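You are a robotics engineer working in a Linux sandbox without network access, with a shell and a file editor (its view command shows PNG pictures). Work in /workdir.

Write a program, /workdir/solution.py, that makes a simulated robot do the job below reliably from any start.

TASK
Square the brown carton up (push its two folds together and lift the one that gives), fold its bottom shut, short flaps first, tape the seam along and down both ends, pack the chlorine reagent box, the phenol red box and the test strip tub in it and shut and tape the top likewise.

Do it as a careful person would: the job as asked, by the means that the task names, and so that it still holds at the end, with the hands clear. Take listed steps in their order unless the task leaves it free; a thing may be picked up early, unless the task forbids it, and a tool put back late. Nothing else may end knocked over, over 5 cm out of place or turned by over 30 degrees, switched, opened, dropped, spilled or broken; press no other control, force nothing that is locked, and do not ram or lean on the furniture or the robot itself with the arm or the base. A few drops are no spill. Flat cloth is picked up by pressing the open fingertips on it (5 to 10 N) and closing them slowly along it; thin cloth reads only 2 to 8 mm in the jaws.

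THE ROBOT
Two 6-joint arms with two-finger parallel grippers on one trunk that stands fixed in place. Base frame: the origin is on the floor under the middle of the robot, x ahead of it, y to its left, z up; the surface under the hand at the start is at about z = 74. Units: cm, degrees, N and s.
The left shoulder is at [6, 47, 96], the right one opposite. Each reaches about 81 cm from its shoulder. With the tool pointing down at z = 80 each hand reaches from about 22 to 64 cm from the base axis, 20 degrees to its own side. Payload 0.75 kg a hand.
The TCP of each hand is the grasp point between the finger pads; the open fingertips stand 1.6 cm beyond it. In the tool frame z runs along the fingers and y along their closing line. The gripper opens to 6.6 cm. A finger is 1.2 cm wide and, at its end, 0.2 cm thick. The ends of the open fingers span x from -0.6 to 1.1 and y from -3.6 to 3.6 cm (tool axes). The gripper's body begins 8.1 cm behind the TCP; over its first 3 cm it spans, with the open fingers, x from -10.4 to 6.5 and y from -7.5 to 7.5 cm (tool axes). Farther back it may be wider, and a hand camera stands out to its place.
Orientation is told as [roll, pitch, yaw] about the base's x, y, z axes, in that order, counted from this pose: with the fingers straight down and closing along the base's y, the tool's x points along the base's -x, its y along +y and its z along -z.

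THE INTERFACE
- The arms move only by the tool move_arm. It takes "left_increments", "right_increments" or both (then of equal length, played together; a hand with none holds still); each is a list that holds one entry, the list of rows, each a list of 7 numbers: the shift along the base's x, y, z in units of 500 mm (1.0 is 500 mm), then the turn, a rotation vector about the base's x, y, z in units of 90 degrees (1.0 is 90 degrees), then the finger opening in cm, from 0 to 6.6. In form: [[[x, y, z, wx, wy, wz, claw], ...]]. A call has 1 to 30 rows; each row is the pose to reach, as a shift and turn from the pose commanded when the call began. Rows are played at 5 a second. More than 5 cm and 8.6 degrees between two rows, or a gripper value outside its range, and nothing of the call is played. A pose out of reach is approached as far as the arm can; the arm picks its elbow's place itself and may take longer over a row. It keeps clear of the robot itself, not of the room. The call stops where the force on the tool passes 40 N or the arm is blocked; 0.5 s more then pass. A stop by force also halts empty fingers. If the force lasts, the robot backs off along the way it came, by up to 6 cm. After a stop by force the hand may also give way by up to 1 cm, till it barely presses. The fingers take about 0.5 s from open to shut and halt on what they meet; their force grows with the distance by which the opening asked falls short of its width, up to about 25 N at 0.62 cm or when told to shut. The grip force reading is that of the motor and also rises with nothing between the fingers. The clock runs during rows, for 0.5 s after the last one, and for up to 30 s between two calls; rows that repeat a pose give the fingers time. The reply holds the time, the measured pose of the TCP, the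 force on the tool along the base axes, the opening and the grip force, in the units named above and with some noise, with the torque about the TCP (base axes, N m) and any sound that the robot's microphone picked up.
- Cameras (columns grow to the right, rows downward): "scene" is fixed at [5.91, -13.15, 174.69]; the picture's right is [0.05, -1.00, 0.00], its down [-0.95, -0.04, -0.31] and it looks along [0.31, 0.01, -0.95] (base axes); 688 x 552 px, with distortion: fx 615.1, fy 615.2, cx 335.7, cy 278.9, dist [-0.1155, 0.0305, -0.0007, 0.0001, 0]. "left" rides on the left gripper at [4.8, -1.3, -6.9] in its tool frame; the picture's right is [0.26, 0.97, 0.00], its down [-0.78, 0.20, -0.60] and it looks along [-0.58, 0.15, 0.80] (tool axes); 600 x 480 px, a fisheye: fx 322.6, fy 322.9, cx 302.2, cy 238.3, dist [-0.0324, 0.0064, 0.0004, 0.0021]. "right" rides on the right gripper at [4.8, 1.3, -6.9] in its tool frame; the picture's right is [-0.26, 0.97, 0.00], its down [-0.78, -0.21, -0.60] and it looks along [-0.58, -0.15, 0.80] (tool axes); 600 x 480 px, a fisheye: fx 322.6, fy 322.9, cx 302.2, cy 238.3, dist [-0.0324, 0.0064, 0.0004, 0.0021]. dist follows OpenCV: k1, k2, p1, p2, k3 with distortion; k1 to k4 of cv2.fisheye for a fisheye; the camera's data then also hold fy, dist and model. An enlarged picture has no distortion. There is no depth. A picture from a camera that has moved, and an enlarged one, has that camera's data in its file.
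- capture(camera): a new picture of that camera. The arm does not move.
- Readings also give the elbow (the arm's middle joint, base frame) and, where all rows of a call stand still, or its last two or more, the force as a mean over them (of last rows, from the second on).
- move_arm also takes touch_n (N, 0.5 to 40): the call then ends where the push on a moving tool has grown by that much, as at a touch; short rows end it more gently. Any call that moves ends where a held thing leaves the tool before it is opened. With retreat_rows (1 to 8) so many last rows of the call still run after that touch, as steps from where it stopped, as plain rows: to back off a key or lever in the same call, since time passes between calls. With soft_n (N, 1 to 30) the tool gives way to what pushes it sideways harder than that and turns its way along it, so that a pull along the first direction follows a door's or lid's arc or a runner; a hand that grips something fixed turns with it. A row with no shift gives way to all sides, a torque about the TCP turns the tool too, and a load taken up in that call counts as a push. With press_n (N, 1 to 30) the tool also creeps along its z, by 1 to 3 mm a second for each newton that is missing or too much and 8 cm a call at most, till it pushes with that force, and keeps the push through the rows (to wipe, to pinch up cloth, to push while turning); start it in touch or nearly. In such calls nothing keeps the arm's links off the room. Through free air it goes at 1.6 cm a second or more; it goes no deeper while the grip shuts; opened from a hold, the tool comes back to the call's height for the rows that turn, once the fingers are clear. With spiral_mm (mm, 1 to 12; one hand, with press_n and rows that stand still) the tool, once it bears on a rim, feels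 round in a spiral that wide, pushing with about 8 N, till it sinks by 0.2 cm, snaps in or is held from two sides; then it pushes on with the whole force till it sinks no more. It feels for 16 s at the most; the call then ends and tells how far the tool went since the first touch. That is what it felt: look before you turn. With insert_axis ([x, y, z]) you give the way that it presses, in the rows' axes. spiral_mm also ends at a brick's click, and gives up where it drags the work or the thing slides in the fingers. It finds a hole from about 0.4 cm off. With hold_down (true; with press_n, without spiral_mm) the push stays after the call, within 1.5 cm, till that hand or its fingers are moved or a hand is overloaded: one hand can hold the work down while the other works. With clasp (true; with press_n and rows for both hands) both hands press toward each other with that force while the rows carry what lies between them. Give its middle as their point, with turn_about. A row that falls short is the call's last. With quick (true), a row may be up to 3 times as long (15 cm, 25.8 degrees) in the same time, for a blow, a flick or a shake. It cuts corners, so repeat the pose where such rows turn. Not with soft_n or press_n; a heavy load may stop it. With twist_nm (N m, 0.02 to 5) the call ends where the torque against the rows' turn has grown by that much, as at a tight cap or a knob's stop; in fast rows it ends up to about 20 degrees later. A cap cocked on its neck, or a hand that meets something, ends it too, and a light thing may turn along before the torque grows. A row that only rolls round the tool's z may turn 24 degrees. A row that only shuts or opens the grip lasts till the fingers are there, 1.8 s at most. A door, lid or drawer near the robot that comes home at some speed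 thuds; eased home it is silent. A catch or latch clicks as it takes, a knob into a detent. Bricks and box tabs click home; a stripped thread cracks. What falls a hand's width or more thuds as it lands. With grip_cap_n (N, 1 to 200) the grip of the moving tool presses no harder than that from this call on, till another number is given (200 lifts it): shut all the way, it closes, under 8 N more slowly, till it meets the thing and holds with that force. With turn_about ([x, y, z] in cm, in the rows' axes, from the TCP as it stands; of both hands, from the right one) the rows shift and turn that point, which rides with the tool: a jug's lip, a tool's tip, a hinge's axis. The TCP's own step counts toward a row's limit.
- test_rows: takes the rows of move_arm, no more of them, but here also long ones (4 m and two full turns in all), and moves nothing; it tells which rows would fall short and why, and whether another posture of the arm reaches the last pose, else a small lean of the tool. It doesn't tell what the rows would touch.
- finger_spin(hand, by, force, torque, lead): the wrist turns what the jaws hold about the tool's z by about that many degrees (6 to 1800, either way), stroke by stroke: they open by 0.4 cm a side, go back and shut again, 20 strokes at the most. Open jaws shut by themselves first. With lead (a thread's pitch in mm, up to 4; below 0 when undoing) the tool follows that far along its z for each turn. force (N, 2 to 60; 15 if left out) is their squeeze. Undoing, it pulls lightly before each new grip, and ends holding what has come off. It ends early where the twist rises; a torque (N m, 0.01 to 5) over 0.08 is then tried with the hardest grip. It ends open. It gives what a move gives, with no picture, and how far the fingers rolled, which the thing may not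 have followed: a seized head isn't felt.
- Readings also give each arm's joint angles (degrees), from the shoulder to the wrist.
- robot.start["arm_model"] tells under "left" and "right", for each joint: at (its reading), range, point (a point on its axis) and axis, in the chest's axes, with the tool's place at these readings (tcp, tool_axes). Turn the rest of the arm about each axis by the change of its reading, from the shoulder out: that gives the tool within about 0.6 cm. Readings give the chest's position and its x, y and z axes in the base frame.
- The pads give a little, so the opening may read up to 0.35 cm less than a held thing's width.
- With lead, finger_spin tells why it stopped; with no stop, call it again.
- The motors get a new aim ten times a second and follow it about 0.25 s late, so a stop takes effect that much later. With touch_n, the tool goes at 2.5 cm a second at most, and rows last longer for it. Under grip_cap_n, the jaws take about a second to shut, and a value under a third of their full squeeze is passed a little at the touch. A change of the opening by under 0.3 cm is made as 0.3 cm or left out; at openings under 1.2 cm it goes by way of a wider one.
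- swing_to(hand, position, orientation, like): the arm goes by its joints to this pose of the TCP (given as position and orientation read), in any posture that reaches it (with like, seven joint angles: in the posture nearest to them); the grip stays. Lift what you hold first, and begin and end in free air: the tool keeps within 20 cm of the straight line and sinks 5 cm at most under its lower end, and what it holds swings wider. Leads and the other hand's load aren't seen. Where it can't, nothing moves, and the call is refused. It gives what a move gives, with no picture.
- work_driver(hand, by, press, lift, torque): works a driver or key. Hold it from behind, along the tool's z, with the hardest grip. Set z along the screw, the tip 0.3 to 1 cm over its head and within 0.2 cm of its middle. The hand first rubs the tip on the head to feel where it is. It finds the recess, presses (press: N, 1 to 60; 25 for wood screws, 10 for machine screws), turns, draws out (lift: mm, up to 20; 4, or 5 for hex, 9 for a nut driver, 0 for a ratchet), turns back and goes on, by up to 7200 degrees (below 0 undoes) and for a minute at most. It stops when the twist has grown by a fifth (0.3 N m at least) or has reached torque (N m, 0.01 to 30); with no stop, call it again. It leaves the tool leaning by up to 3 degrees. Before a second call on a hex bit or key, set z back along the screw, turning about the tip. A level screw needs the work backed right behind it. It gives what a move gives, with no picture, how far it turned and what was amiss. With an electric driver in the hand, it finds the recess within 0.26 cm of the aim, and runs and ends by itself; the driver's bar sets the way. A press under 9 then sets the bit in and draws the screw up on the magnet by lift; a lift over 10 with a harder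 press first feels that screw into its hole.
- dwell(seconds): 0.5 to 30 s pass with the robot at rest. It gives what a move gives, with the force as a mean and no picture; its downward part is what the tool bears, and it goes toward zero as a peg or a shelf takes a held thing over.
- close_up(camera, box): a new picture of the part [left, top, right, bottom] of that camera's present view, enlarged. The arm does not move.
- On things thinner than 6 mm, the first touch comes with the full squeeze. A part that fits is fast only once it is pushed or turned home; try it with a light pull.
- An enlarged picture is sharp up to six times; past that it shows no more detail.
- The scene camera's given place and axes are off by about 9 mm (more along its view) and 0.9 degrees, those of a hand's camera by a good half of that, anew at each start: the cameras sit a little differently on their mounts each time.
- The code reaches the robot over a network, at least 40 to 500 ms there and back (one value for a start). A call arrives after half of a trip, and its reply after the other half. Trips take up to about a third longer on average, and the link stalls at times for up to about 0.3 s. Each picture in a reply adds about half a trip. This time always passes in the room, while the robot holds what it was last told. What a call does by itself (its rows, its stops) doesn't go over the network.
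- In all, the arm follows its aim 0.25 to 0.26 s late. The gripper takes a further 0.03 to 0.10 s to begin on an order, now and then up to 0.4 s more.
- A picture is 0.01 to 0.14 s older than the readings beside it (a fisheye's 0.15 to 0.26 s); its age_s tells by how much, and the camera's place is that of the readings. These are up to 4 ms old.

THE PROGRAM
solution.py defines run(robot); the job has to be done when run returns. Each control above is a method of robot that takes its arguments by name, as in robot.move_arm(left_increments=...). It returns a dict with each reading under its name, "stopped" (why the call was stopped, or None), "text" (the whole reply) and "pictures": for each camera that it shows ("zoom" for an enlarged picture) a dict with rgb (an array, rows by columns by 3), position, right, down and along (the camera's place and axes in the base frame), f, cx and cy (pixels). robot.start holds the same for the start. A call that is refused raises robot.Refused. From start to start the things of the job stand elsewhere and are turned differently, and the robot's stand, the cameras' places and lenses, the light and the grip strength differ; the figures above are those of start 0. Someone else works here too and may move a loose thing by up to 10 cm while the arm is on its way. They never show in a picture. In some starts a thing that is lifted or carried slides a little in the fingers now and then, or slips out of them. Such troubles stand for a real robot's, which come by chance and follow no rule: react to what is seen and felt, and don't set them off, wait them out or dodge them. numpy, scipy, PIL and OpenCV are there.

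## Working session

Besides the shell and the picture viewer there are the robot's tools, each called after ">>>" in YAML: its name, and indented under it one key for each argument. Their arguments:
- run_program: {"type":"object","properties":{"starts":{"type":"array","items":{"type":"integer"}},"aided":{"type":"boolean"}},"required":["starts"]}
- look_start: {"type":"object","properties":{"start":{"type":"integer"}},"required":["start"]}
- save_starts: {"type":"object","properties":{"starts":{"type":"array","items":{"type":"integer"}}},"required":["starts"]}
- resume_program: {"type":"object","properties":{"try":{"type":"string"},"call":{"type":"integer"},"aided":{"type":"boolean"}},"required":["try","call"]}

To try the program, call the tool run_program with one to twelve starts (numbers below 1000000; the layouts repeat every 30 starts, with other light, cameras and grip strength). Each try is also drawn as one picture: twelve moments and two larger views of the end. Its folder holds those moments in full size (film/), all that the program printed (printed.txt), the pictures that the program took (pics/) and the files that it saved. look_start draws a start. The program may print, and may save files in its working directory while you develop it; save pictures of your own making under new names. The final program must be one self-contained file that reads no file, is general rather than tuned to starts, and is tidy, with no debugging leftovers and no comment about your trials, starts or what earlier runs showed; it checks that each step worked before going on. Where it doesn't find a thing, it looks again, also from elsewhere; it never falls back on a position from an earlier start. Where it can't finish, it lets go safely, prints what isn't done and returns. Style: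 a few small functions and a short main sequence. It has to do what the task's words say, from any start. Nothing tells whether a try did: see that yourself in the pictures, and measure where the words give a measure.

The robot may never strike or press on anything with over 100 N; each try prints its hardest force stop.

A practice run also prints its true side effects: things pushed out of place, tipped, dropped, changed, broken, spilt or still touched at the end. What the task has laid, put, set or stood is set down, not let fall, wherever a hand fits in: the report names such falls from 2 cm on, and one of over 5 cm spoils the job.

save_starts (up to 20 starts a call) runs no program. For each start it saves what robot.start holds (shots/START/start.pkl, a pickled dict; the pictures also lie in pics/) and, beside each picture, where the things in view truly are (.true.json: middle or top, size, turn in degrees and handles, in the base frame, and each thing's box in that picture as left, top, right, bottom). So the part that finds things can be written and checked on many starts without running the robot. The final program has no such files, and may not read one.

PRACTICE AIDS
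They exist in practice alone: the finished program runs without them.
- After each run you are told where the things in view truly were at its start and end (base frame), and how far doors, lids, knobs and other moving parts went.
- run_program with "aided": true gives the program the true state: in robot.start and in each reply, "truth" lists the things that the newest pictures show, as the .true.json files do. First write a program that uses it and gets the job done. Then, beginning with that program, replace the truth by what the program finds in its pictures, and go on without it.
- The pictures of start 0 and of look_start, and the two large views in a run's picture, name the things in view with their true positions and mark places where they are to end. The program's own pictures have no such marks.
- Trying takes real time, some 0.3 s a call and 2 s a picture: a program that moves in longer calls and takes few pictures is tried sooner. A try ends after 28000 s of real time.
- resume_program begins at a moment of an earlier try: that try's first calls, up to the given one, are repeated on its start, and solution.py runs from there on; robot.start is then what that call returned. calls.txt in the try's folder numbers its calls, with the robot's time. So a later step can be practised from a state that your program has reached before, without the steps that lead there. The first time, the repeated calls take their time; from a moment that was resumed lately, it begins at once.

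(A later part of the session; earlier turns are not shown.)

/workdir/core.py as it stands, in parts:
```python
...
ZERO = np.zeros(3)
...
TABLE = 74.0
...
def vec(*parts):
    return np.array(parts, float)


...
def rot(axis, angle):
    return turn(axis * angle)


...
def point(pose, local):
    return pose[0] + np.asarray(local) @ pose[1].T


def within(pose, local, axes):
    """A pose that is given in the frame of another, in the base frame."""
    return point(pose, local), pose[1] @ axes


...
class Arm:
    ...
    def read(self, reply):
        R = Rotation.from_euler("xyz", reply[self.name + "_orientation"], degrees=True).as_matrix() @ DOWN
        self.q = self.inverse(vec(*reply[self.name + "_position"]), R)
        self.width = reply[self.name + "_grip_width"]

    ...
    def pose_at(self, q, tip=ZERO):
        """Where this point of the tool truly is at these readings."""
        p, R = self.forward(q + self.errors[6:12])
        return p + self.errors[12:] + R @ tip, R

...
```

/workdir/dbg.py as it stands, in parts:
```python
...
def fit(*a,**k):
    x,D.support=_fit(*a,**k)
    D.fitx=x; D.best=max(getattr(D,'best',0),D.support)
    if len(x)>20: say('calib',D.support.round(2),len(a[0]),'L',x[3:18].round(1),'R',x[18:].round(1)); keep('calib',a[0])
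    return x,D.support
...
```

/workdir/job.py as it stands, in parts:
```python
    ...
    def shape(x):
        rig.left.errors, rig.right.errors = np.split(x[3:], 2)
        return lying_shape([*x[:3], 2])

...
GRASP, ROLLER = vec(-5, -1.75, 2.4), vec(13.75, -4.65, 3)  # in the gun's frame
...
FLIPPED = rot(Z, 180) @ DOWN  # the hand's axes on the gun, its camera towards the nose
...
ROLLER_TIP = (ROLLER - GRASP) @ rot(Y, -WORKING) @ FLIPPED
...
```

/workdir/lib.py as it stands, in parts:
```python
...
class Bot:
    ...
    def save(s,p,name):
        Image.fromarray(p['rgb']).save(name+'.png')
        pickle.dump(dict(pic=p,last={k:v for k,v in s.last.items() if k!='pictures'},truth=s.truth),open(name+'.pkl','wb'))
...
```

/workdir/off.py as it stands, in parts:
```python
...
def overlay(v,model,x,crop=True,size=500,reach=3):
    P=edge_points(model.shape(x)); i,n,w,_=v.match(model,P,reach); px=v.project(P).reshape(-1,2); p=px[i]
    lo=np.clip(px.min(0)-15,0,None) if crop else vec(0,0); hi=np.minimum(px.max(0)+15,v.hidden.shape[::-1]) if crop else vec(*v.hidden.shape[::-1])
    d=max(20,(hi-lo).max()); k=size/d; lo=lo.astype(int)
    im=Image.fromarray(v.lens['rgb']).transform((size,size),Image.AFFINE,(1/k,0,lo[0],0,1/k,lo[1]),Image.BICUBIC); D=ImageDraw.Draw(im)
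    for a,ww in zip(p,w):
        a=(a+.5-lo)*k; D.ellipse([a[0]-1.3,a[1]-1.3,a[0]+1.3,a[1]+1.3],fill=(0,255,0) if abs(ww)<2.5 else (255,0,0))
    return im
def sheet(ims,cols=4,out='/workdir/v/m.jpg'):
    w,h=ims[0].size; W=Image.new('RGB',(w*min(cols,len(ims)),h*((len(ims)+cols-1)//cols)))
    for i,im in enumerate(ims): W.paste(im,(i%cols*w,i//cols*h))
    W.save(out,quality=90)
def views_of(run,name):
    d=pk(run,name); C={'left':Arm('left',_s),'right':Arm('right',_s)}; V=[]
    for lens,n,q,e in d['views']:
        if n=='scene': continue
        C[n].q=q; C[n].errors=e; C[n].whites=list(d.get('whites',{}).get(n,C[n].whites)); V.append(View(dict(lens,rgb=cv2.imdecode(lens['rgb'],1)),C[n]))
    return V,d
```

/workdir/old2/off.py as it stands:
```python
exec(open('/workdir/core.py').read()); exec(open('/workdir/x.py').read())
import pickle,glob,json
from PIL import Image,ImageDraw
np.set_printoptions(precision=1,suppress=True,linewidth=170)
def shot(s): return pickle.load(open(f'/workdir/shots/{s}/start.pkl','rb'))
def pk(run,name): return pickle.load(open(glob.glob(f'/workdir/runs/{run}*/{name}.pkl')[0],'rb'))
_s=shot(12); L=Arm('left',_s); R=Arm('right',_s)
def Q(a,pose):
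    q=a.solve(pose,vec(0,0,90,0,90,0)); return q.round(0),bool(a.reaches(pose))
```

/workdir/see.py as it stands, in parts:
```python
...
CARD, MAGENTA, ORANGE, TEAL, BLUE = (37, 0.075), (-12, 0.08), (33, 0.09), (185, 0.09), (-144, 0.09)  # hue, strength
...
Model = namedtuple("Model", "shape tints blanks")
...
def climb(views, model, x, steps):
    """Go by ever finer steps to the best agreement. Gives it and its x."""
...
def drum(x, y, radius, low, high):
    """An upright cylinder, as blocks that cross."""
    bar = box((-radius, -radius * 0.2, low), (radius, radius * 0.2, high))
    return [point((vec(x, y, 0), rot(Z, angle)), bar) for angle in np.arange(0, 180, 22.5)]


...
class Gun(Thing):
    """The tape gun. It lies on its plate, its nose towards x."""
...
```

```bash
cd /workdir; cat dbg.py mk.py x1.py x10.py x13.py dry_extra.py; ls
```

```text
# ---- dev harness
import pickle, base64, time, traceback, sys
from PIL import Image
np.set_printoptions(precision=2,suppress=True,linewidth=200)
class D: known={}; fresh=set(); base=0; calls=0; log={}; last=None; t=0; finds=0; heard=[]; shots=0
LOG=sys.stdout if 'dry' in __import__('os').getcwd() else open('log.txt','w')
def say(*a): print(f'[{D.base+D.calls}]',' '.join(' '.join(str(x) for x in a).split()).replace('[ ','[').replace('. ',' ').replace('.]',']').replace(' ]',']'),file=LOG,flush=True)
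class Spy:
    def __init__(s,r): s.r=r; s.start=r.start; s.Refused=r.Refused; s.see(r.start)
    def see(s,r):
        if 'truth' in r: D.known.update({t['name']:t for t in r['truth']}); D.fresh={t['name'] for t in r['truth']}
        if 'left_position' in r: D.last={k:v for k,v in r.items() if k!='pictures'}
        h=[l[7:] for l in r.get('text','').split('\n') if l.startswith('heard')]; D.heard+=h
        if r.get('stopped'): say('STOP',r['stopped'][:130])
        elif ' short' in r.get('text',''): say('TEXT',[l[:200] for l in r['text'].split('\n') if 'short' in l])
    def __getattr__(s,n):
        def f(**k):
            r=getattr(s.r,n)(**k); D.calls+=1
            if D.calls>globals().get('CAP',1e9): say('CAP'); raise SystemExit
            s.see(r); return r
        return f
def flaps():
    fl={}
    for n,t in D.known.items():
        n=n.split()
        if n[0]=='brown' and 'now' in t:
            k=''.join(w[0] for w in n[2:]); fl['W' if k[1]=='w' else k[:2]]=180-t['now'] if k=='bw' else t['now']
    return ' '.join(f'{k}={v:.0f}' for k,v in sorted(fl.items()) if abs(v)>0.7)
def true_x(th):
    t=D.known.get({'carton':'brown carton','tape gun':'blue tape gun'}.get(th.name,th.name))
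    if not t: return None
    if th.name!='carton': return vec(*t['centre'][:2],t['yaw'])
    if len(th.x)==4: return vec(*t['centre'][:2],t['yaw']+90)
    l,r=(D.known.get(f'brown carton {s} wall') for s in ('left','right'))
    if l and r:
        l,r=vec(*l['centre']),vec(*r['centre']); return vec(*(l+r)[:2]/2,th.x[2]+wrap(heading(l-r)-90-th.x[2],180))
def line(tag='',*arms):
    o=tag
    for a in arms: o+=f" {a.name[0].upper()}{a.pose[0].round(1)} e{a.error.round(1)} F{np.round(D.last[a.name+'_force'])}"+(f" w{a.width}" if a.grip<6.6 else '')
    t=D.known.get('brown carton'); h=D.heard[:]; D.heard.clear()
    say(o,f"C{t['centre']} y{t['yaw']:.0f} t{t['tilt']}" if t else '',flaps(),h or '')
def keep(file,views,**k):
    pickle.dump(dict(views=[(dict(v.lens,rgb=cv2.imencode('.jpg',v.lens['rgb'],[1,95])[1]),v.arm.name,v.q,v.arm.errors) for v in views],whites={v.arm.name:v.arm.whites[:15] for v in views},known=D.known,**k),open(file+'.pkl','wb'))
_fit=fit
def fit(*a,**k):
    x,D.support=_fit(*a,**k)
    D.fitx=x; D.best=max(getattr(D,'best',0),D.support)
    if len(x)>20: say('calib',D.support.round(2),len(a[0]),'L',x[3:18].round(1),'R',x[18:].round(1)); keep('calib',a[0])
    return x,D.support
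_find=Thing.find
def find(th,views,*a,**k):
    x0=th.x.copy(); n=f'f{D.base+D.calls:04d}'; keep(n,views,name=th.name,x=x0,hinge=getattr(th,'hinge',None)); D.best=0
    try: r=_find(th,views,*a,**k)
    except Trouble: say('NOT FOUND',th.name,round(float(D.best),2),true_x(th)); raise
    t=true_x(th); d='?' if t is None else np.r_[th.x[:2]-t[:2],0 if 'tub' in th.name else wrap(th.x[2]-t[2])].round(1)
    if th.name=='carton' and t is not None: D.gauge=vec(*d[:2],0)
    say('find',th.name[:6],''.join(v.arm.name[0] for v in views),th.x.round(1),'err',d,f's{D.best:.2f} moved {r:.1f}',flaps() if th.name=='carton' else '',*[h for h in D.heard if '=' in h]); D.heard[:]=[h for h in D.heard if '=' not in h]; return r
Thing.find=find
_stayed=Thing.stayed
def stayed(th,views):
    keep(f'f{D.base+D.calls:04d}',views,name=th.name,x=th.x,hinge=getattr(th,'hinge',None)); r=_stayed(th,views)
    if not r or D.support<0.7: say('stayed',r,round(float(D.support),2),(D.fitx-th.x).round(1))
    return r
Thing.stayed=stayed
_recover=recover
def recover(rig):
    e=sys.exc_info()[1]; say('TROUBLE',e,[f.name for f in traceback.extract_tb(e.__traceback__)][1:4] if e else ''); line('',*rig.arms)
    if globals().get('STRICT'): raise SystemExit
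    _recover(rig)
_play=Rig.play
def play(rig,tracks,*a,**k):
    for arm,rows in tracks.items():
        for q in rows:
            if (q<JOINT_RANGE[:,0]-3).any() or (q>JOINT_RANGE[:,1]+3).any(): say('RANGE',arm.name,q.round(0),[f.name for f in traceback.extract_stack()][-5:-1]); break
    _play(rig,tracks,*a,**k); st=traceback.extract_stack(); fs=[f for f in st if f.name in TRACE]
    if fs and 'brown carton' in D.known and not any(f.name in ('withdraw','swing','settle','rise') for f in st):
        f=fs[-1]; c=D.things[0]; t=true_x(c); P=c.pose; o=f'{f.name[:6]}:{(f.line or "")[4:22]}|'
        for arm in tracks: o+=f" {arm.name[0].upper()}{((arm.pose[0]-P[0])@P[1]).round(2)} e{(arm.error@P[1]).round(1)} F{np.round(D.last[arm.name+'_force'])}"+(f" w{arm.width}" if arm.grip<6.6 else '')
        h=D.heard[:]; D.heard.clear(); tt=D.known['brown carton']
        say(o,'C',np.r_[((vec(*t[:2],74)-P[0])@P[1])[:2],wrap(t[2]-c.x[2])].round(1) if t is not None else '',f"z{tt['centre'][2]} t{tt['tilt']}",flaps(),h or '')
Rig.play=play; TRACE=()
def snap(rig,c,name=None,at=None,half=90):
    v=rig.look(c)[0]; p=v.lens
    if at is not None:
        u,w=v.project(vec(*at)); H,W=p['rgb'].shape[:2]; hv=half*H/W; u=np.clip(u,half,W-half); w=np.clip(w,hv,H-hv)
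        p=rig.robot.close_up(camera=c.name,box=[int(u-half),int(w-hv),int(u+half),int(w+hv)])['pictures']['zoom']
    if name is None: name=f'a{D.shots:02d}'; D.shots+=1
    Image.fromarray(p['rgb']).save(name+'.png'); keep(name,[v]); return v
def mark(rig,things,tag):
    st=([{k:v for k,v in o.__dict__.items() if k not in('model','robot','stand','left','right','arms')} for o in (rig.left,rig.right,rig,*things)],D.known,D.base+D.calls,D.last)
    D.log[tag]=pickle.dumps(st); pickle.dump(D.log,open('state.pkl','wb'))
def run(robot):
    st=pickle.loads(base64.b64decode(STATE)) if 'STATE' in globals() else None
    if st and 'left_position' not in robot.start: robot.start=dict(st[3],**robot.start)
    robot=Spy(robot); rig=Rig(robot); carton,items,gun=Carton(),contents(),Gun(); things=[carton,*items,gun]
    if st:
        for o,d in zip((rig.left,rig.right,rig,*things),[d for d in st[0] if set(d)!={'errors'}]): o.__dict__.update(d)
        D.known,D.base=st[1],st[2]; carton.taped=getattr(carton,'taped',False); rig.sounds=[]
        if len(carton.x)==7: carton.x=np.insert(carton.x,3,88); carton.spread=np.r_[carton.spread,12]
        if len(carton.x)>4: carton.model=standing(carton.hinge)
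    D.rig,D.things=rig,things
    steps=work(rig,carton,items,gun)
    try:
        for i,(name,step,*args) in enumerate(steps):
            if i<FIRST: continue
            mark(rig,things,i); say(f'== {i} {name} t={D.last["clock"]:.0f}')
            if i>LAST: break
            attempt(rig,step,*args)
        else: mark(rig,things,len(steps)); say(f'== end t={D.last["clock"]:.0f}')
        if 'extra' in globals(): extra(rig,carton,items,gun)
    except Trouble as e: say('GAVE UP',e)
    except SystemExit: pass
    except Exception:
        if LOG is sys.stdout: raise
        say('CRASH',traceback.format_exc()[-900:]); print('crash')
def scene(rig,tag=None):
    p=rig.robot.capture(camera='scene')['pictures']['scene']
    Image.fromarray(p['rgb']).save(f's{D.shots:02d}.png'); D.shots+=1
    if tag is not None: line(tag,*rig.arms)
def gtrue(rig,tag=''):
    """hold parameters from the truth"""
    arm=rig.right; g=D.known['blue tape gun']; p,R=arm.pose_at(arm.q); off=getattr(D,'gauge',ZERO)
    c=R.T@(vec(*g['centre'])+off-p); h=R.T@(vec(*g['handles'][0])+off-p)
    F=D.things[0].facing(ZERO,np.eye(3)); d=unit(c-h); n=unit(np.cross(d,Y)); n=n if n[2]<0 else -n
    x=rot(n,-11)@d; y=np.cross(n,x); G=np.column_stack([x,y,n]); tcp=vec(0,0,2.9)-G.T@c
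    say(tag,f"p{np.degrees(np.arcsin(G[2,0])):.0f} k{-np.degrees(np.arcsin(G[1,0])):.0f}",(tcp-GRASP).round(1),'ro',((p+R@(c+G@(ROLLER-Z*2.9))-F[0])@F[1]).round(1),f"w{arm.width}",'' if 'blue tape gun' in D.fresh else 'STALE',D.heard[:] or ''); D.heard.clear()
    return tcp,G.T
_filled=filled
def filled(rig,carton):
    _l=rig.look; vs=[]; rig.look=lambda *a: vs.extend(_l(*a)) or vs
    a=_filled(rig,carton); del rig.look; keep(f'fill{D.base+D.calls:04d}',vs,x=carton.x); t=true_x(carton); o=''
    if t is not None:
        T=on_table(*t[:2],wrap(t[2],90))
        for it in D.things[1:4]:
            k=D.known[it.name]; p=(vec(*k['centre'])-T[0])@T[1]
            if norm(p[:2])<13: o+=f" {it.name[:2]}{p.round(1)}y{wrap(k['yaw']-t[2],180):.0f}t{k['tilt']}"
    say('filled',a,o); return a
_bear=Rig.bear
def bear(rig,arm,force,most):
    _bear(rig,arm,force,most); f=traceback.extract_stack()[-2].name
    if f in('take_gun','loosen','stop_left_fold','drag'): D.heard.append(f'{f[:4]}{arm.name[0]}={arm.pose[0][2]-74:.2f}')
Rig.bear=bear
#!/usr/bin/env python3
"""mk.py [-r TRY STEP] [-l LAST] [-s] [extra.py]"""
import sys,pickle,base64,glob,subprocess
a=sys.argv[1:]; tail='FIRST,LAST=0,99\n'; first=0; last=99; st=''; ex=''; dry=[]
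while a:
    k=a.pop(0)
    if k=='-r':
        d=glob.glob(f'/workdir/runs/{a.pop(0)}*')[0]; tag=a.pop(0); tag=int(tag) if tag.isdigit() else tag; b=pickle.load(open(d+'/state.pkl','rb'))[tag]
        first=tag if isinstance(tag,int) else 99; st+='STATE=%r\n'%base64.b64encode(b); print('resume',d.split('/')[-1],'call',pickle.loads(b)[2]); dry=[d.split('start')[-1]]
    elif k=='-l': last=int(a.pop(0))
    elif k=='-t': st+='TRACE=%r\n'%a.pop(0).split(',')
    elif k=='-c': st+='CAP=%d\n'%int(a.pop(0))
    elif k=='-s': st+='STRICT=1\n'
    else: ex+=open(k).read()
src=''.join(open('/workdir/'+f).read() for f in ('core.py','see.py','job.py','main.py','dbg.py'))+ex+f'FIRST,LAST={first},{last}\n'+st
open('/workdir/solution.py','w').write(src)
r=subprocess.run(['python3','/workdir/dry.py']+dry,capture_output=True,text=True); print(r.stdout[-1500:],r.stderr[-1200:])
_pl=Rig.play
def pl(rig,tracks,*a,**k):
    _pl(rig,tracks,*a,**k); st=traceback.extract_stack()
    fs=[f for f in st if f.name in ('roll_wall','tape_seam','set_gun','take_gun','lay_strip','lift_gun','return_gun')]
    if fs and not any(f.name in('settle','search','bear','recover','reach_for') for f in st) and 'blue tape gun' in D.known and rig.right in tracks and D.things[0].hinge:
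        c=D.things[0]; F=c.facing(ZERO,np.eye(3)); o=f'{(fs[-1].line or "")[4:30]}|'; arm=rig.right
        o+=f" {((arm.pose[0]-F[0])@F[1]).round(1)} e{(arm.error@F[1]).round(1)}"
        gtrue(rig,o+f" T{D.last['right_ft_torque'][1]} F{norm(vec(*D.last['right_force'])):.0f} C{(true_x(c)-c.x[:3]+getattr(D,'gauge',0)).round(1)}")
    fs=[f for f in st if f.name=='lower_in']
    if fs and not any(f.name in('settle','search','pick','swivel') for f in st) and 'brown carton' in D.known:
        c=D.things[0]; F=c.facing(ZERO,np.eye(3)); arm=rig.left; t=true_x(c); T=on_table(*t[:2],wrap(t[2],90))
        o=f'{(fs[-1].line or "")[4:26]}| {((arm.pose[0]-F[0])@F[1]+Z*c.hinge).round(1)} e{(arm.error@F[1]).round(1)} F{np.round(D.last["left_force"])} w{arm.width} C{(t-c.x[:3]).round(1)}'
        for it in D.things[1:4]:
            k=D.known[it.name]; p=(vec(*k['centre'])-T[0])@T[1]
            if norm(p[:2])<13: o+=f" {it.name[:2]}{p.round(1)}y{wrap(k['yaw']-t[2],180):.0f}t{k['tilt']}"
        say(o,flaps().replace('bb=90','').replace('fb=90','').replace('lb=90','').replace('rb=90',''),D.heard[:] or ''); D.heard.clear()


Rig.play=pl
def tape_shots(rig,carton):
    c=carton; top=c.facing(ZERO,np.eye(3)); left,right=rig.arms
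    for arm,loc,f,i in ((right,(-11,0,-3),55,20),(right,(11,0,-3),-35,50),(left,(0,0,0),0,20)):
        t=point(top,loc)
        for d in (24,28,33):
            pose=aimed(arm,t,rot(Y,-f)@leaning(arm,i),d)
            if fits(arm,pose): rig.swing({arm:pose},hold=2); snap(rig,arm,at=t,half=170); withdraw(rig,arm); break

_to=turn_over
def turn_over(rig,carton): tape_shots(rig,carton); _to(rig,carton)
def extra(rig,carton,items,gun): tape_shots(rig,carton)
_ro=roller
def roller(carton,place,lean,*a): return _ro(carton,vec(*place)+Y*getattr(D,'dy',0),lean,*a)
def shots(rig,carton):
    rig.go(rig.right,roller(carton,(12.8,0,2.6),9),roller(carton,(11.6,0,3.7),11),roller(carton,(9.2,0,3.7),11),speed=0.6,hold=2)
    snap(rig,rig.right); p=rig.robot.capture(camera='scene')['pictures']['scene']
    t=carton.facing((9,0,6),DOWN)[0]-p['position']; z=t@p['along']; u,v=p['cx']+p['f']*(t@p['right'])/z,p['cy']+p['f']*(t@p['down'])/z
    p=rig.robot.close_up(camera='scene',box=[int(u-100),int(v-80),int(u+100),int(v+80)])['pictures']['zoom']; Image.fromarray(p['rgb']).save(f'a{D.shots:02d}.png'); D.shots+=1
    snap(rig,rig.left); gtrue(rig,'SHOT')
def tape_far_end(rig,carton):
    if LOG is sys.stdout: raise SystemExit
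    rig.go(rig.right,roller(carton,(14.5,0,2.6),9)); shots(rig,carton); rig.go(rig.right,roller(carton,(14.5,0,3.6),9))
    D.dy=1.4; h=roll_wall(rig,carton,1,8,[(-5.5,-2),(-2.5,2),(0,5)]); say('PASS',h); D.dy=0
    shots(rig,carton)
    raise SystemExit
_pl=g['_play']
def pl(rig,tracks,*a,**k):
    import traceback
    who=[f.name for f in traceback.extract_stack()]
    if 'swing' in who:
      for arm,rows in tracks.items():
        for q in rows:
            pose=arm.pose_at(q); P=np.vstack([g['point'](pose,g['BODY']),g['point'](pose,[[0,3.4,1.6],[0,-3.4,1.6]])]); x,y,z=P.T
            lim=79.5 if 'calibrate' in who else 79.2
            if z.min()<lim or ((x<19)&(z<84.2)).any() or ((x>61)&(y<10)&(z<75+(x-59)*1.3)).any():
                g['say']('CLEAR',arm.name,who[-5:-2],pose[0].round(1),z.min().round(1),x.min().round(1),x.max().round(1)); break
    return _pl(rig,tracks,*a,**k)
g['_play']=pl

_pl2=g['_play']
def pl2(rig,tracks,*a,**k):
    import traceback
    who=[f.name for f in traceback.extract_stack()]; c=g['D'].things[0]
    if 'swing' in who and c.x[:2].any():
      B=c.model.shape(c.x).reshape(-1,3); Bl=(B-c.pose[0])@c.pose[1]; lo,hi=Bl.min(0)-0.8,Bl.max(0)+0.8
      for arm,rows in tracks.items():
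        for q in rows:
            pose=arm.pose_at(q); w=arm.grip/2+0.2
            P=np.vstack([g['point'](pose,g['edge_points'](g['BODY'][None]).reshape(-1,3)),g['point'](pose,[[0,s*w,z] for s in(1,-1) for z in (1.6,-2,-5)])]); P=(P-c.pose[0])@c.pose[1]
            if ((P>lo)&(P<hi)).all(1).any(): g['say']('CLEAR carton',arm.name,who[-6:-2],pose[0].round(1)); break
    return _pl2(rig,tracks,*a,**k)
g['_play']=pl2

_rw=g['roll_wall']
def rw(rig,carton,end,*a):
    h=_rw(rig,carton,end,*a); return [[],['snap','rip'],[]] if end>0 else [['rip'],[]]
g['roll_wall']=rw; g['Rig'].listen=lambda rig:['rip']*6
def filled(rig,carton):
    arm=rig.left; rig.swing({arm: g['aimed'](arm, vec(*carton.x[:2] - (1, 0), 78), g['rot'](g['Y'], 10) @ g['leaning'](arm, 12), 27)})
    g['D'].fl=getattr(g['D'],'fl',0)+1
    return (0 if g['D'].fl%2 else 20)
g['filled']=filled
an20.py
an21.py
an22.py
an23.py
an24.py
an25.py
an26.py
an27.py
an28.py
an29.py
an30.py
an31.py
an32.py
an33.py
an34.py
an35.py
an36.py
an37.py
an40.py
an41.py
an42.py
an43.py
an44.py
an45.py
an46.py
an47.py
an50.py
an51.py
an52.py
an53.py
an54.py
an55.py
an56.py
core.py
dbg.py
dev.py
dry.py
dry_extra.py
e1.py
ed.py
job.py
kin.py
lg
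lib.py
main.py
mk.py
mk.sh
mont.py
ms
off.py
old
old2
pics
reg.py
reg2.py
runs
see.py
shots
solution.py
st.py
start0
tab.py
tr_
v
x.py
x1.py
x10.py
x11.py
x12.py
x13.py
x2.py
x3.py
x4.py
x5.py
x6.py
x7.py
x8.py
x9.py
```

```bash
cd /workdir; cat ms lg off.py; grep -E 'SHOT|PASS' runs/125_start25/log.txt; python3 - <<'E'
from PIL import Image
ims=[Image.open(f'/workdir/runs/125_start25/a0{i}.png').convert('RGB').resize((600,480)) for i in (0,1,3,4)]
m=Image.new('RGB',(1200,960))
for i,im in enumerate(ims): m.paste(im,((i%2)*600,(i//2)*480))
m.save('v/m.jpg',quality=88)
E
```

```text
#!/usr/bin/env python3
"""ms RUN glob [cols] [crop l,t,r,b] [size]"""
import sys,glob
from PIL import Image
a=sys.argv; fs=sorted(glob.glob(f'/workdir/runs/{a[1]}*/{a[2]}.png')); cols=int(a[3]) if len(a)>3 else 4
ims=[Image.open(f).convert('RGB') for f in fs]
if len(a)>4 and a[4]!='-': ims=[im.crop(tuple(map(int,a[4].split(',')))) for im in ims]
w=int(a[5]) if len(a)>5 else 1280//cols; h=w*ims[0].size[1]//ims[0].size[0]
W=Image.new('RGB',(w*min(cols,len(ims)),h*((len(ims)+cols-1)//cols)))
for i,im in enumerate(ims): W.paste(im.resize((w,h),Image.LANCZOS),(i%cols*w,i//cols*h))
W.save('/workdir/v/m.jpg',quality=90); print(len(ims))
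#!/bin/bash
# lg RUN [from-step] [n]
for d in runs/$1*; do echo "#### $d"; grep -v '|' $d/log.txt | cut -c1-150 | awk -v s="== ${2:-2} " 'index($0,s){p=1} p||/TROUB|NOT|stayed|STOP|TEXT/' | head -${3:-36}; done
exec(open('/workdir/core.py').read()); exec(open('/workdir/see.py').read())
import pickle,glob,json,time
from PIL import Image,ImageDraw
np.set_printoptions(precision=2,suppress=True,linewidth=170)
def shot(s): return pickle.load(open(f'/workdir/shots/{s}/start.pkl','rb'))
def pk(run,name): return pickle.load(open(glob.glob(f'/workdir/runs/{run}*/{name}.pkl')[0],'rb'))
def truth(s):
    k={}
    for f in glob.glob(f'/workdir/shots/{s}/pics/*.true.json'): k.update({t['name']:t for t in json.load(open(f))['things']})
    return k
_s=shot(12); L=Arm('left',_s); R=Arm('right',_s)
def Q(a,pose): return a.solve(pose).round(0),bool(a.reaches(pose))
def overlay(v,model,x,crop=True,size=500,reach=3):
    P=edge_points(model.shape(x)); i,n,w,_=v.match(model,P,reach); px=v.project(P).reshape(-1,2); p=px[i]
    lo=np.clip(px.min(0)-15,0,None) if crop else vec(0,0); hi=np.minimum(px.max(0)+15,v.hidden.shape[::-1]) if crop else vec(*v.hidden.shape[::-1])
    d=max(20,(hi-lo).max()); k=size/d; lo=lo.astype(int)
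    im=Image.fromarray(v.lens['rgb']).transform((size,size),Image.AFFINE,(1/k,0,lo[0],0,1/k,lo[1]),Image.BICUBIC); D=ImageDraw.Draw(im)
    for a,ww in zip(p,w):
        a=(a+.5-lo)*k; D.ellipse([a[0]-1.3,a[1]-1.3,a[0]+1.3,a[1]+1.3],fill=(0,255,0) if abs(ww)<2.5 else (255,0,0))
    return im
def sheet(ims,cols=4,out='/workdir/v/m.jpg'):
    w,h=ims[0].size; W=Image.new('RGB',(w*min(cols,len(ims)),h*((len(ims)+cols-1)//cols)))
    for i,im in enumerate(ims): W.paste(im,(i%cols*w,i//cols*h))
    W.save(out,quality=90)
def views_of(run,name):
    d=pk(run,name); C={'left':Arm('left',_s),'right':Arm('right',_s)}; V=[]
    for lens,n,q,e in d['views']:
        if n=='scene': continue
        C[n].q=q; C[n].errors=e; C[n].whites=list(d.get('whites',{}).get(n,C[n].whites)); V.append(View(dict(lens,rgb=cv2.imdecode(lens['rgb'],1)),C[n]))
    return V,d
[714] SHOT p38 k0 [-0 -0.2 -0.2] ro [9.6 -1.5 3.4] w2.19
[720] PASS [['rip'], ['rip', 'snap', 'rip'], ['rip']]
[725] SHOT p47 k0 [-0.4 -0.2 -0.4] ro [9.6 1 2.8] w2.19
```

View /workdir/v/m.jpg

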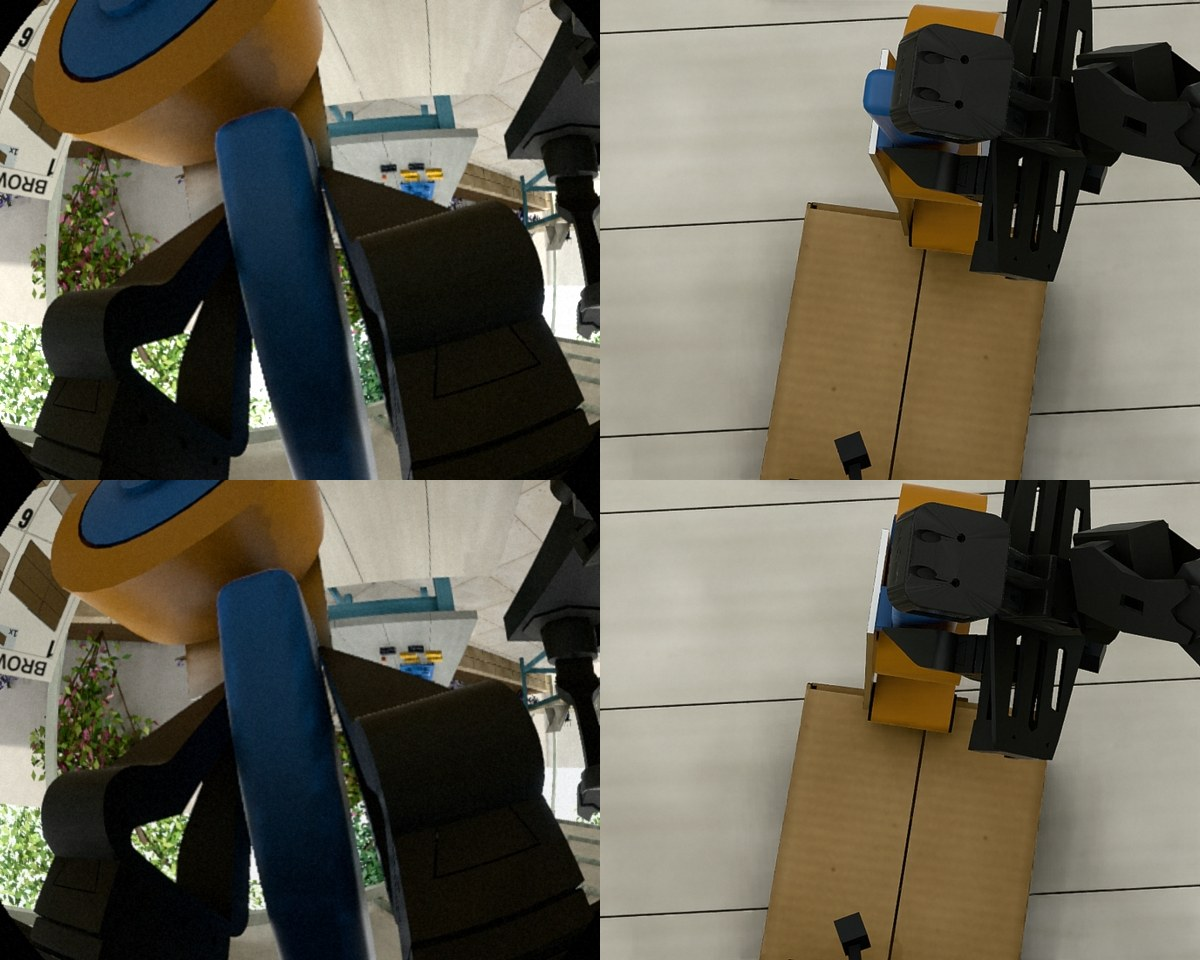

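```bash
cd /workdir; cat > an57.py <<'E'
exec(open('off.py').read()); exec(open('job.py').read())
gun=Gun(); B=gun.model.shape(ZERO)-Z*TABLE
def seat(x):  # gun pose in the TCP's frame
    axes=(rot(Y,-x[0])@FLIPPED).T@rot(Z,x[4])@rot(X,x[5]); return -axes@(GRASP+x[1:4]),axes
ims=[]
for n in ('a00','a03'):
    V,d=views_of('125',n); v=V[0]; arm=v.arm
    M=Model(lambda x: point(within(arm.pose_at(v.q),*seat(x)),B),(BLUE,),0)
    for g in (38,42,47):
        x,s=fit(V,M,vec(g,0,0,0,0,0),vec(5,.5,.15,.4,1,1),(20,12,8,5,3,3))
        print(n,g,x.round(2),round(s,2),point(seat(x),ROLLER)-ROLLER_TIP)
    ims.append(overlay(v,M,x,False,600))
sheet(ims,2)
E
python3 an57.py
```

```text
a00 38 [36.82  0.23 -0.07 -0.17  0.65 -0.27] 0.58 [ 0.98 -0.28 -1.61]
a00 42 [37.45  0.26 -0.06 -0.23  0.79 -0.2 ] 0.54 [ 0.88 -0.32 -1.5 ]
a00 47 [45.8   0.04 -0.11 -0.24  0.07 -0.08] 0.25 [-0.68 -0.13  0.73]
a03 38 [40.32 -0.23 -0.04 -0.08 -0.06 -0.03] 0.46 [ 0.57 -0.03 -0.34]
a03 42 [43.79 -0.2  -0.05 -0.25  0.24 -0.18] 0.58 [-0.05 -0.13  0.4 ]
a03 47 [44.71 -0.19 -0.03 -0.36  0.45 -0.11] 0.68 [-0.18 -0.18  0.55]
```

View /workdir/v/m.jpg

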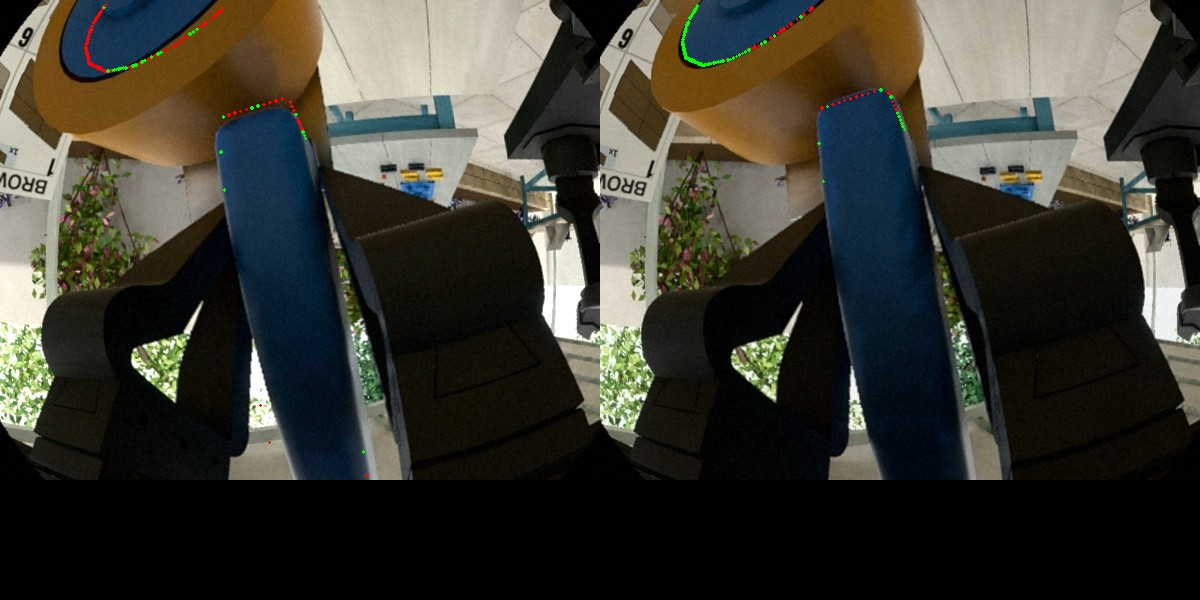

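```bash
cd /workdir; cat > an57.py <<'E'
exec(open('off.py').read()); exec(open('job.py').read())
B=np.array(drum(3.97, 0.9, 3.5, 5.35, 5.45))
def seat(x):  # gun pose in the TCP's frame
    axes=(rot(Y,-x[0])@FLIPPED).T; return -axes@(GRASP+(*x[1:],0)),axes
for n in ('a00','a03'):
    V,d=views_of('125',n); v=V[0]; arm=v.arm
    M=Model(lambda x: point(within(arm.pose_at(v.q),*seat(x)),B),(BLUE,),0)
    for g in (36,42,50):
        t=time.time(); a,x0=climb(V,M,vec(g,0,0),vec(3,.4,.2))
        x,s=fit(V,M,x0,vec(3,.4,.2))
        print(n,g,round(a,1),x0,x.round(2),round(s,2),point(seat(x),ROLLER)-ROLLER_TIP,round(time.time()-t,2))
E
python3 an57.py; grep -h '|' runs/114_start{7,3,13}/log.txt | grep -E 'seam\(-1|wall|seam\(1,' | sed -E 's/ T[-0-9.]+//; s/\] [^|]*\|/]/' | cut -c1-150 | head -60
```

```text
a00 36 11.3 [39.75  0.   -0.75] [38.47 -0.03 -0.66] 0.71 [ 0.74 -0.66 -0.89] 0.11
a00 42 11.3 [39.75  0.   -0.75] [38.47 -0.03 -0.66] 0.71 [ 0.74 -0.66 -0.89] 0.1
a00 50 11.3 [39.5  0.  -0.7] [38.23  0.03 -0.62] 0.71 [ 0.74 -0.62 -0.99] 0.09
a03 36 9.4 [43.5 -0.5 -0.4] [44.07 -0.54 -0.44] 0.68 [-0.06 -0.44  0.89] 0.12
a03 42 9.4 [43.5 -0.5 -0.4] [44.07 -0.54 -0.44] 0.68 [-0.06 -0.44  0.89] 0.08
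a03 50 9.8 [44.75 -0.6  -0.55] [44.74 -0.63 -0.57] 0.67 [-0.15 -0.57  1.11] 0.17
[501] [13.9 -0.1 -5] e[0.2 -0.1 -0] F17 C[0 0.6 1.1] p39 k-1 [-0.2 -0 0.2] ro [13.6 -0.9 -5.1] w2.2
[502] [10.3 -0 -5.4] e[-0.3 -0 -0.4] F21 C[-0 0.4 0.8] p40 k7 [-0.4 0.1 0.2] ro [12.5 -0.5 -6.1] w2.42
[503] [10 0.3 -0.5] e[-0.6 0.3 -0.5] F13 C[-0.2 0.4 0.8] p39 k7 [-0.3 0.1 0.2] ro [12.4 -0.4 -0.9] w2.42 ['rip']
[504] [12.9 -0.1 -0] e[-0.1 -0.1 -0] F16 C[-0.1 0.4 0.6] p46 k-0 [-0.6 0 0.1] ro [12.8 1.2 -0.6] w2.2
[509] [1.7 -0.5 2.9] e[0.7 -0.5 -0] F12 C[-0.1 0.4 0.6] p46 k-0 [-0.6 0 -0] ro [1.7 0.7 2.3] w2.2 ['rip', 'rip, rip']
[512] [-10.3 -0.3 2.9] e[0.5 -0.3 -0.1] F10 C[-0.2 0.4 0.8] p45 k-1 [-0.5 0 0] ro [-10.5 0.7 2.3] w2.2 ['rip, rip, rip']
[517] [-11.1 -0.3 3.4] e[-0.1 -0.3 -0.2] F9 C[0 0.7 0.8] p45 k-1 [-0.6 -0 0] ro [-11.3 0.8 2.8] w2.2
[518] [-13.6 -0.4 2.4] e[-0.3 -0.4 -0.6] F3 C[0 0.7 0.8] p46 k-1 [-0.4 0.1 -0.1] ro [-13.4 0.7 1.9] w2.2
[519] [-14 -0.1 -1.2] e[-0.3 -0.1 -0.5] F1 C[0 0.7 0.8] p45 k-1 [-0.5 0 -0.1] ro [-13.8 0.9 -1.7] w2.17
[520] [-11.6 -0.2 -1] e[0.3 -0.2 -0.3] F14 C[0 0.7 0.8] p43 k-7 [-0.5 0 -0] ro [-13 0.3 -3] w2.34 ['rip']
[521] [-11.5 -0.2 -3.6] e[0.5 -0.2 0.1] F7 C[0 0.7 0.8] p44 k-9 [-0.5 -0 -0] ro [-13.1 0.5 -5.9] w2.34 ['rip']
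[522] [-13 -0.2 -4] e[-0 -0.2 -0.3] F9 C[0 0.8 0.8] p44 k-8 [-0.5 0 -0.1] ro [-14.5 0.4 -6.2] w2.34
[802] [13.9 0.1 -4.9] e[0.2 0.1 0.1] F14 C[-0.2 0.9 -0.4] p38 k-1 [-0.1 0 0.9] ro [13.5 -0.3 -5] w2.2
[803] [10.1 0.4 -5.3] e[-0.5 0.4 -0.3] F21 C[-0.2 0.9 -0.4] p38 k7 [-0.3 0.1 0.9] ro [12.4 0.1 -5.9] w2.38 ['rip']
[804] [9.9 0.2 -0.8] e[-0.7 0.2 -0.8] F18 C[-0.2 0.9 -0.4] p38 k8 [-0.2 0.1 0.9] ro [12.4 -0 -1.1] w2.38 ['rip, snap, rip']
[805] [12.9 0.1 -0.2] e[-0.1 0.1 -0.2] F14 C[-0.2 0.9 -0.4] p45 k-1 [-0.6 0.2 0.8] ro [12.6 1.8 -0.8] w2.2
[811] [2 -0.1 2.7] e[1 -0.1 0.1] F11 C[-0.2 0.9 -0.4] p44 k-1 [-0.6 0.1 0.8] ro [1.7 1.4 2.1] w2.2 ['rip', 'rip', 'rip, rip']
[814] [-10.1 0 2.6] e[0.7 0 0] F7 C[-0.2 0.8 -0.1] p44 k-1 [-0.5 0.1 0.7] ro [-10.4 1.5 2.1] w2.2 ['rip, rip, rip, rip']
[819] [-10.8 0 3.2] e[0.2 0 -0] F8 C[-0.2 0.8 -0.1] p44 k-1 [-0.5 0.2 0.7] ro [-11.2 1.5 2.7] w2.2
[820] [-13.5 0.2 2] e[-0.2 0.2 -0.6] F10 C[-0.2 0.8 -0.1] p44 k-1 [-0.3 0.2 0.7] ro [-13.5 1.7 1.5] w2.2
[821] [-13.8 0.1 -1.7] e[-0.1 0.1 -0.6] F1 C[-0.2 0.8 -0.1] p44 k-1 [-0.3 0.1 0.7] ro [-13.8 1.4 -2.2] w2.2
[822] [-11.7 -0 -1.5] e[0.3 -0 -0.5] F14 C[-0.2 0.8 -0.1] p43 k-7 [-0.4 0.1 0.7] ro [-13.2 1.1 -3.6] w2.34 ['rip']
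[823] [-11.6 -0 -4.3] e[0.4 -0 -0.3] F5 C[-0.2 0.8 -0.1] p42 k-8 [-0.4 0.1 0.7] ro [-13.2 0.9 -6.5] w2.38 ['snap, rip']
[824] [-13.1 0 -4.6] e[-0.1 0 -0.6] F7 C[-0.2 0.8 -0.1] p43 k-8 [-0.4 0.1 0.7] ro [-14.8 1.1 -6.8] w2.38
[373] [13.8 -0 -4.9] e[0.1 -0 0.1] F16 C[0.2 0.7 0.3] p39 k-1 [-0.1 -0.3 -0.2] ro [13.7 -1.1 -4.9] w2.18
[374] [10.7 -0.2 -5.3] e[0.1 -0.2 -0.3] F21 C[-0.1 0.6 -0.2] p39 k5 [-0.2 -0.2 -0.2] ro [12.5 -1.1 -5.7] w2.31
[375] [10.2 0.3 -0.6] e[-0.4 0.3 -0.6] F12 C[-0.3 0.4 0] p40 k6 [-0.2 -0.2 -0.1] ro [12.5 -0.5 -0.7] w2.31 ['rip, rip']
[376] [13 0 -0.2] e[-0 0 -0.2] F16 C[-0.2 0.4 0] p42 k-1 [-0.4 -0.3 -0.2] ro [13.1 -0.2 -0.6] w2.2
[382] [1.5 -0.2 2.1] e[0.5 -0.2 -0.1] F12 C[-0.2 0.5 0] p41 k-1 [-0.3 -0.3 -0.1] ro [1.5 -0.5 1.8] w2.18 ['rip', 'rip, rip, rip']
[385] [-10.4 -0.1 1.9] e[0.4 -0.1 -0.2] F11 C[-0.2 0.5 0] p41 k-1 [-0.2 -0.4 -0] ro [-10.4 -0.6 1.9] w2.18 ['rip, rip, rip, rip']
[390] [-11.1 -0.2 2.5] e[-0.1 -0.2 -0.2] F9 C[-0.1 0.6 0.1] p42 k-1 [-0.2 -0.5 -0.1] ro [-11 -0.4 2.4] w2.18
[391] [-13.8 -0.1 1.4] e[-0.5 -0.1 -0.8] F1 C[-0.1 0.6 0.1] p41 k-1 [-0.3 -0.4 0.1] ro [-13.6 -0.3 1.3] w2.18
[392] [-14.2 -0.2 -2.3] e[-0.5 -0.2 -0.8] F2 C[-0.1 0.6 0.1] p41 k-1 [-0.3 -0.5 0.1] ro [-13.8 -0.2 -2.2] w2.18
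[393] [-12.7 0.2 -1.9] e[-0.7 0.2 -0.3] F14 C[-0.1 0.7 0] p40 k-4 [-0.3 -0.5 0.1] ro [-13.2 -0.5 -2.7] w2.22 ['rip']
[394] [-12.3 0.1 -4.6] e[-0.4 0.1 -0.2] F8 C[-0.1 0.7 0] p41 k-5 [-0.2 -0.5 0.1] ro [-13.1 -0.1 -5.7] w2.24 ['rip']
[395] [-13.4 -0.4 -5.1] e[-0.4 -0.4 -0.6] F8 C[-0.1 0.8 0] p42 k-5 [-0.2 -0.5 0.1] ro [-14.1 -0.4 -6.1] w2.24
[691] [13.8 0.3 -4.8] e[0.1 0.3 0.2] F15 C[0 0.4 -0.3] p39 k-1 [-0.2 -0.3 -0.2] ro [13.6 -1 -4.8] w2.18
[692] [10.6 0.3 -5.1] e[0 0.3 -0.1] F19 C[0 0.4 -0.3] p40 k6 [-0.3 -0.2 -0.2] ro [12.6 -0.6 -5.6] w2.33 ['rip']
[693] [10.4 0 -0.6] e[-0.2 0 -0.6] F19 C[-0 0.4 -0.2] p39 k6 [-0.3 -0.3 -0.2] ro [12.7 -0.9 -0.8] w2.33 ['snap, rip, rip']
[694] [12.9 0.2 0.1] e[-0.1 0.2 0.1] F14 C[-0 0.4 -0.2] p42 k-1 [-0.5 -0.3 -0.3] ro [13 -0.1 -0.4] w2.2
[699] [1.2 0.1 2] e[0.2 0.1 -0.1] F10 C[-0 0.4 -0.2] p39 k-2 [-0.4 -0.4 -0.1] ro [1.1 -0.9 1.7] w2.18 ['rip', 'rip, rip, rip']
[702] [-11.6 -0.3 1.4] e[-0.8 -0.3 -0.7] F3 C[-0 0.4 -0.2] p40 k-1 [-0.3 -0.4 -0.1] ro [-11.5 -0.9 1.2] w2.18 ['rip, rip, rip']
[707] [-11.4 0.1 2.2] e[-0.4 0.1 -0.5] F10 C[-0 0.4 -0.2] p40 k-2 [-0.2 -0.5 -0] ro [-11.4 -0.5 2.1] w2.18
[708] [-13.7 0.1 1.6] e[-0.4 0.1 -0.5] F8 C[-0 0.4 -0.2] p41 k-2 [-0.3 -0.5 0.1] ro [-13.6 -0.3 1.4] w2.18
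[709] [-14.2 0.1 -2.1] e[-0.5 0.1 -0.4] F1 C[-0 0.4 -0.2] p40 k-1 [-0.3 -0.4 0.1] ro [-14 -0.3 -2.1] w2.18
[710] [-12.5 0.3 -1.9] e[-0.5 0.3 -0.3] F15 C[0 0.3 -0.4] p39 k-4 [-0.3 -0.4 0.1] ro [-12.9 -0.7 -2.7] w2.22 ['rip']
[711] [-12.3 0.2 -4.5] e[-0.4 0.2 0] F8 C[0 0.3 -0.4] p39 k-4 [-0.3 -0.5 0.1] ro [-12.8 -0.5 -5.2] w2.22 ['rip, snap, rip']
[712] [-13.4 0.2 -5] e[-0.4 0.2 -0.5] F7 C[0 0.3 -0.4] p39 k-5 [-0.3 -0.4 0.1] ro [-13.9 -0.7 -5.9] w2.22
[401] [13.8 -0 -5] e[0.1 -0 0] F17 C[0 0.4 1.7] p41 k-1 [-0.1 0.1 -0.2] ro [13.4 -0.7 -5] w2.17
[402] [10.8 -0.2 -5.3] e[0.2 -0.2 -0.3] F21 C[-0.1 0.3 0.9] p41 k6 [-0.2 0.2 -0.3] ro [12.6 -0.7 -5.8] w2.35
[403] [10.5 0.1 -0.3] e[-0.1 0.1 -0.3] F14 C[-0.3 0.1 0.7] p40 k6 [-0.3 0.3 -0.3] ro [12.5 -0.6 -0.6] w2.37 ['rip, rip']
[404] [12.9 -0.1 -0.1] e[-0.1 -0.1 -0.1] F15 C[-0.2 0.1 0.7] p43 k-1 [-0.4 0.2 -0.3] ro [12.4 -0.1 -0.4] w2.19
[409] [1.5 -0.4 2.3] e[0.5 -0.4 -0] F11 C[-0.2 0.2 0.7] p42 k-1 [-0.4 0.1 -0.4] ro [1 -0.8 1.9] w2.17 ['rip', 'rip, rip']
[412] [-10.5 -0.1 2.3] e[0.3 -0.1 -0] F10 C[-0.6 0.3 0.7] p42 k-1 [-0.3 0.2 -0.5] ro [-11.1 -0.5 2] w2.17 ['rip, rip, rip']
[417] [-11.1 -0.1 3] e[-0.1 -0.1 0.1] F9 C[-0.2 0.2 0.4] p42 k-1 [-0.4 0.1 -0.5] ro [-11.6 -0.8 2.7] w2.17
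[418] [-13.7 -0.1 2.1] e[-0.4 -0.1 -0.3] F10 C[-0.2 0.2 0.7] p42 k-1 [-0.1 0.2 -0.6] ro [-14.1 -0.6 1.5] w2.17
[419] [-14 -0 -1.7] e[-0.3 -0 -0.4] F1 C[-0.2 0.2 0.7] p42 k-2 [-0.1 0.2 -0.6] ro [-14.5 -0.5 -2.3] w2.17
[420] [-12.5 0 -1.5] e[-0.6 0 -0.1] F15 C[-0.1 0.3 0.7] p41 k-3 [-0.1 0.1 -0.5] ro [-13.1 -0.8 -2.2] w2.21 ['rip']
[421] [-12.3 0.1 -4] e[-0.4 0.1 0.2] F9 C[-0.1 0.3 0.7] p41 k-4 [-0.2 0.1 -0.6] ro [-13.1 -0.6 -5.1] w2.22 ['rip']
[422] [-13.2 -0.2 -4.4] e[-0.2 -0.2 -0.2] F9 C[-0.1 0.3 0.7] p41 k-4 [-0.1 0.1 -0.5] ro [-14.1 -0.9 -5.4] w2.23
```

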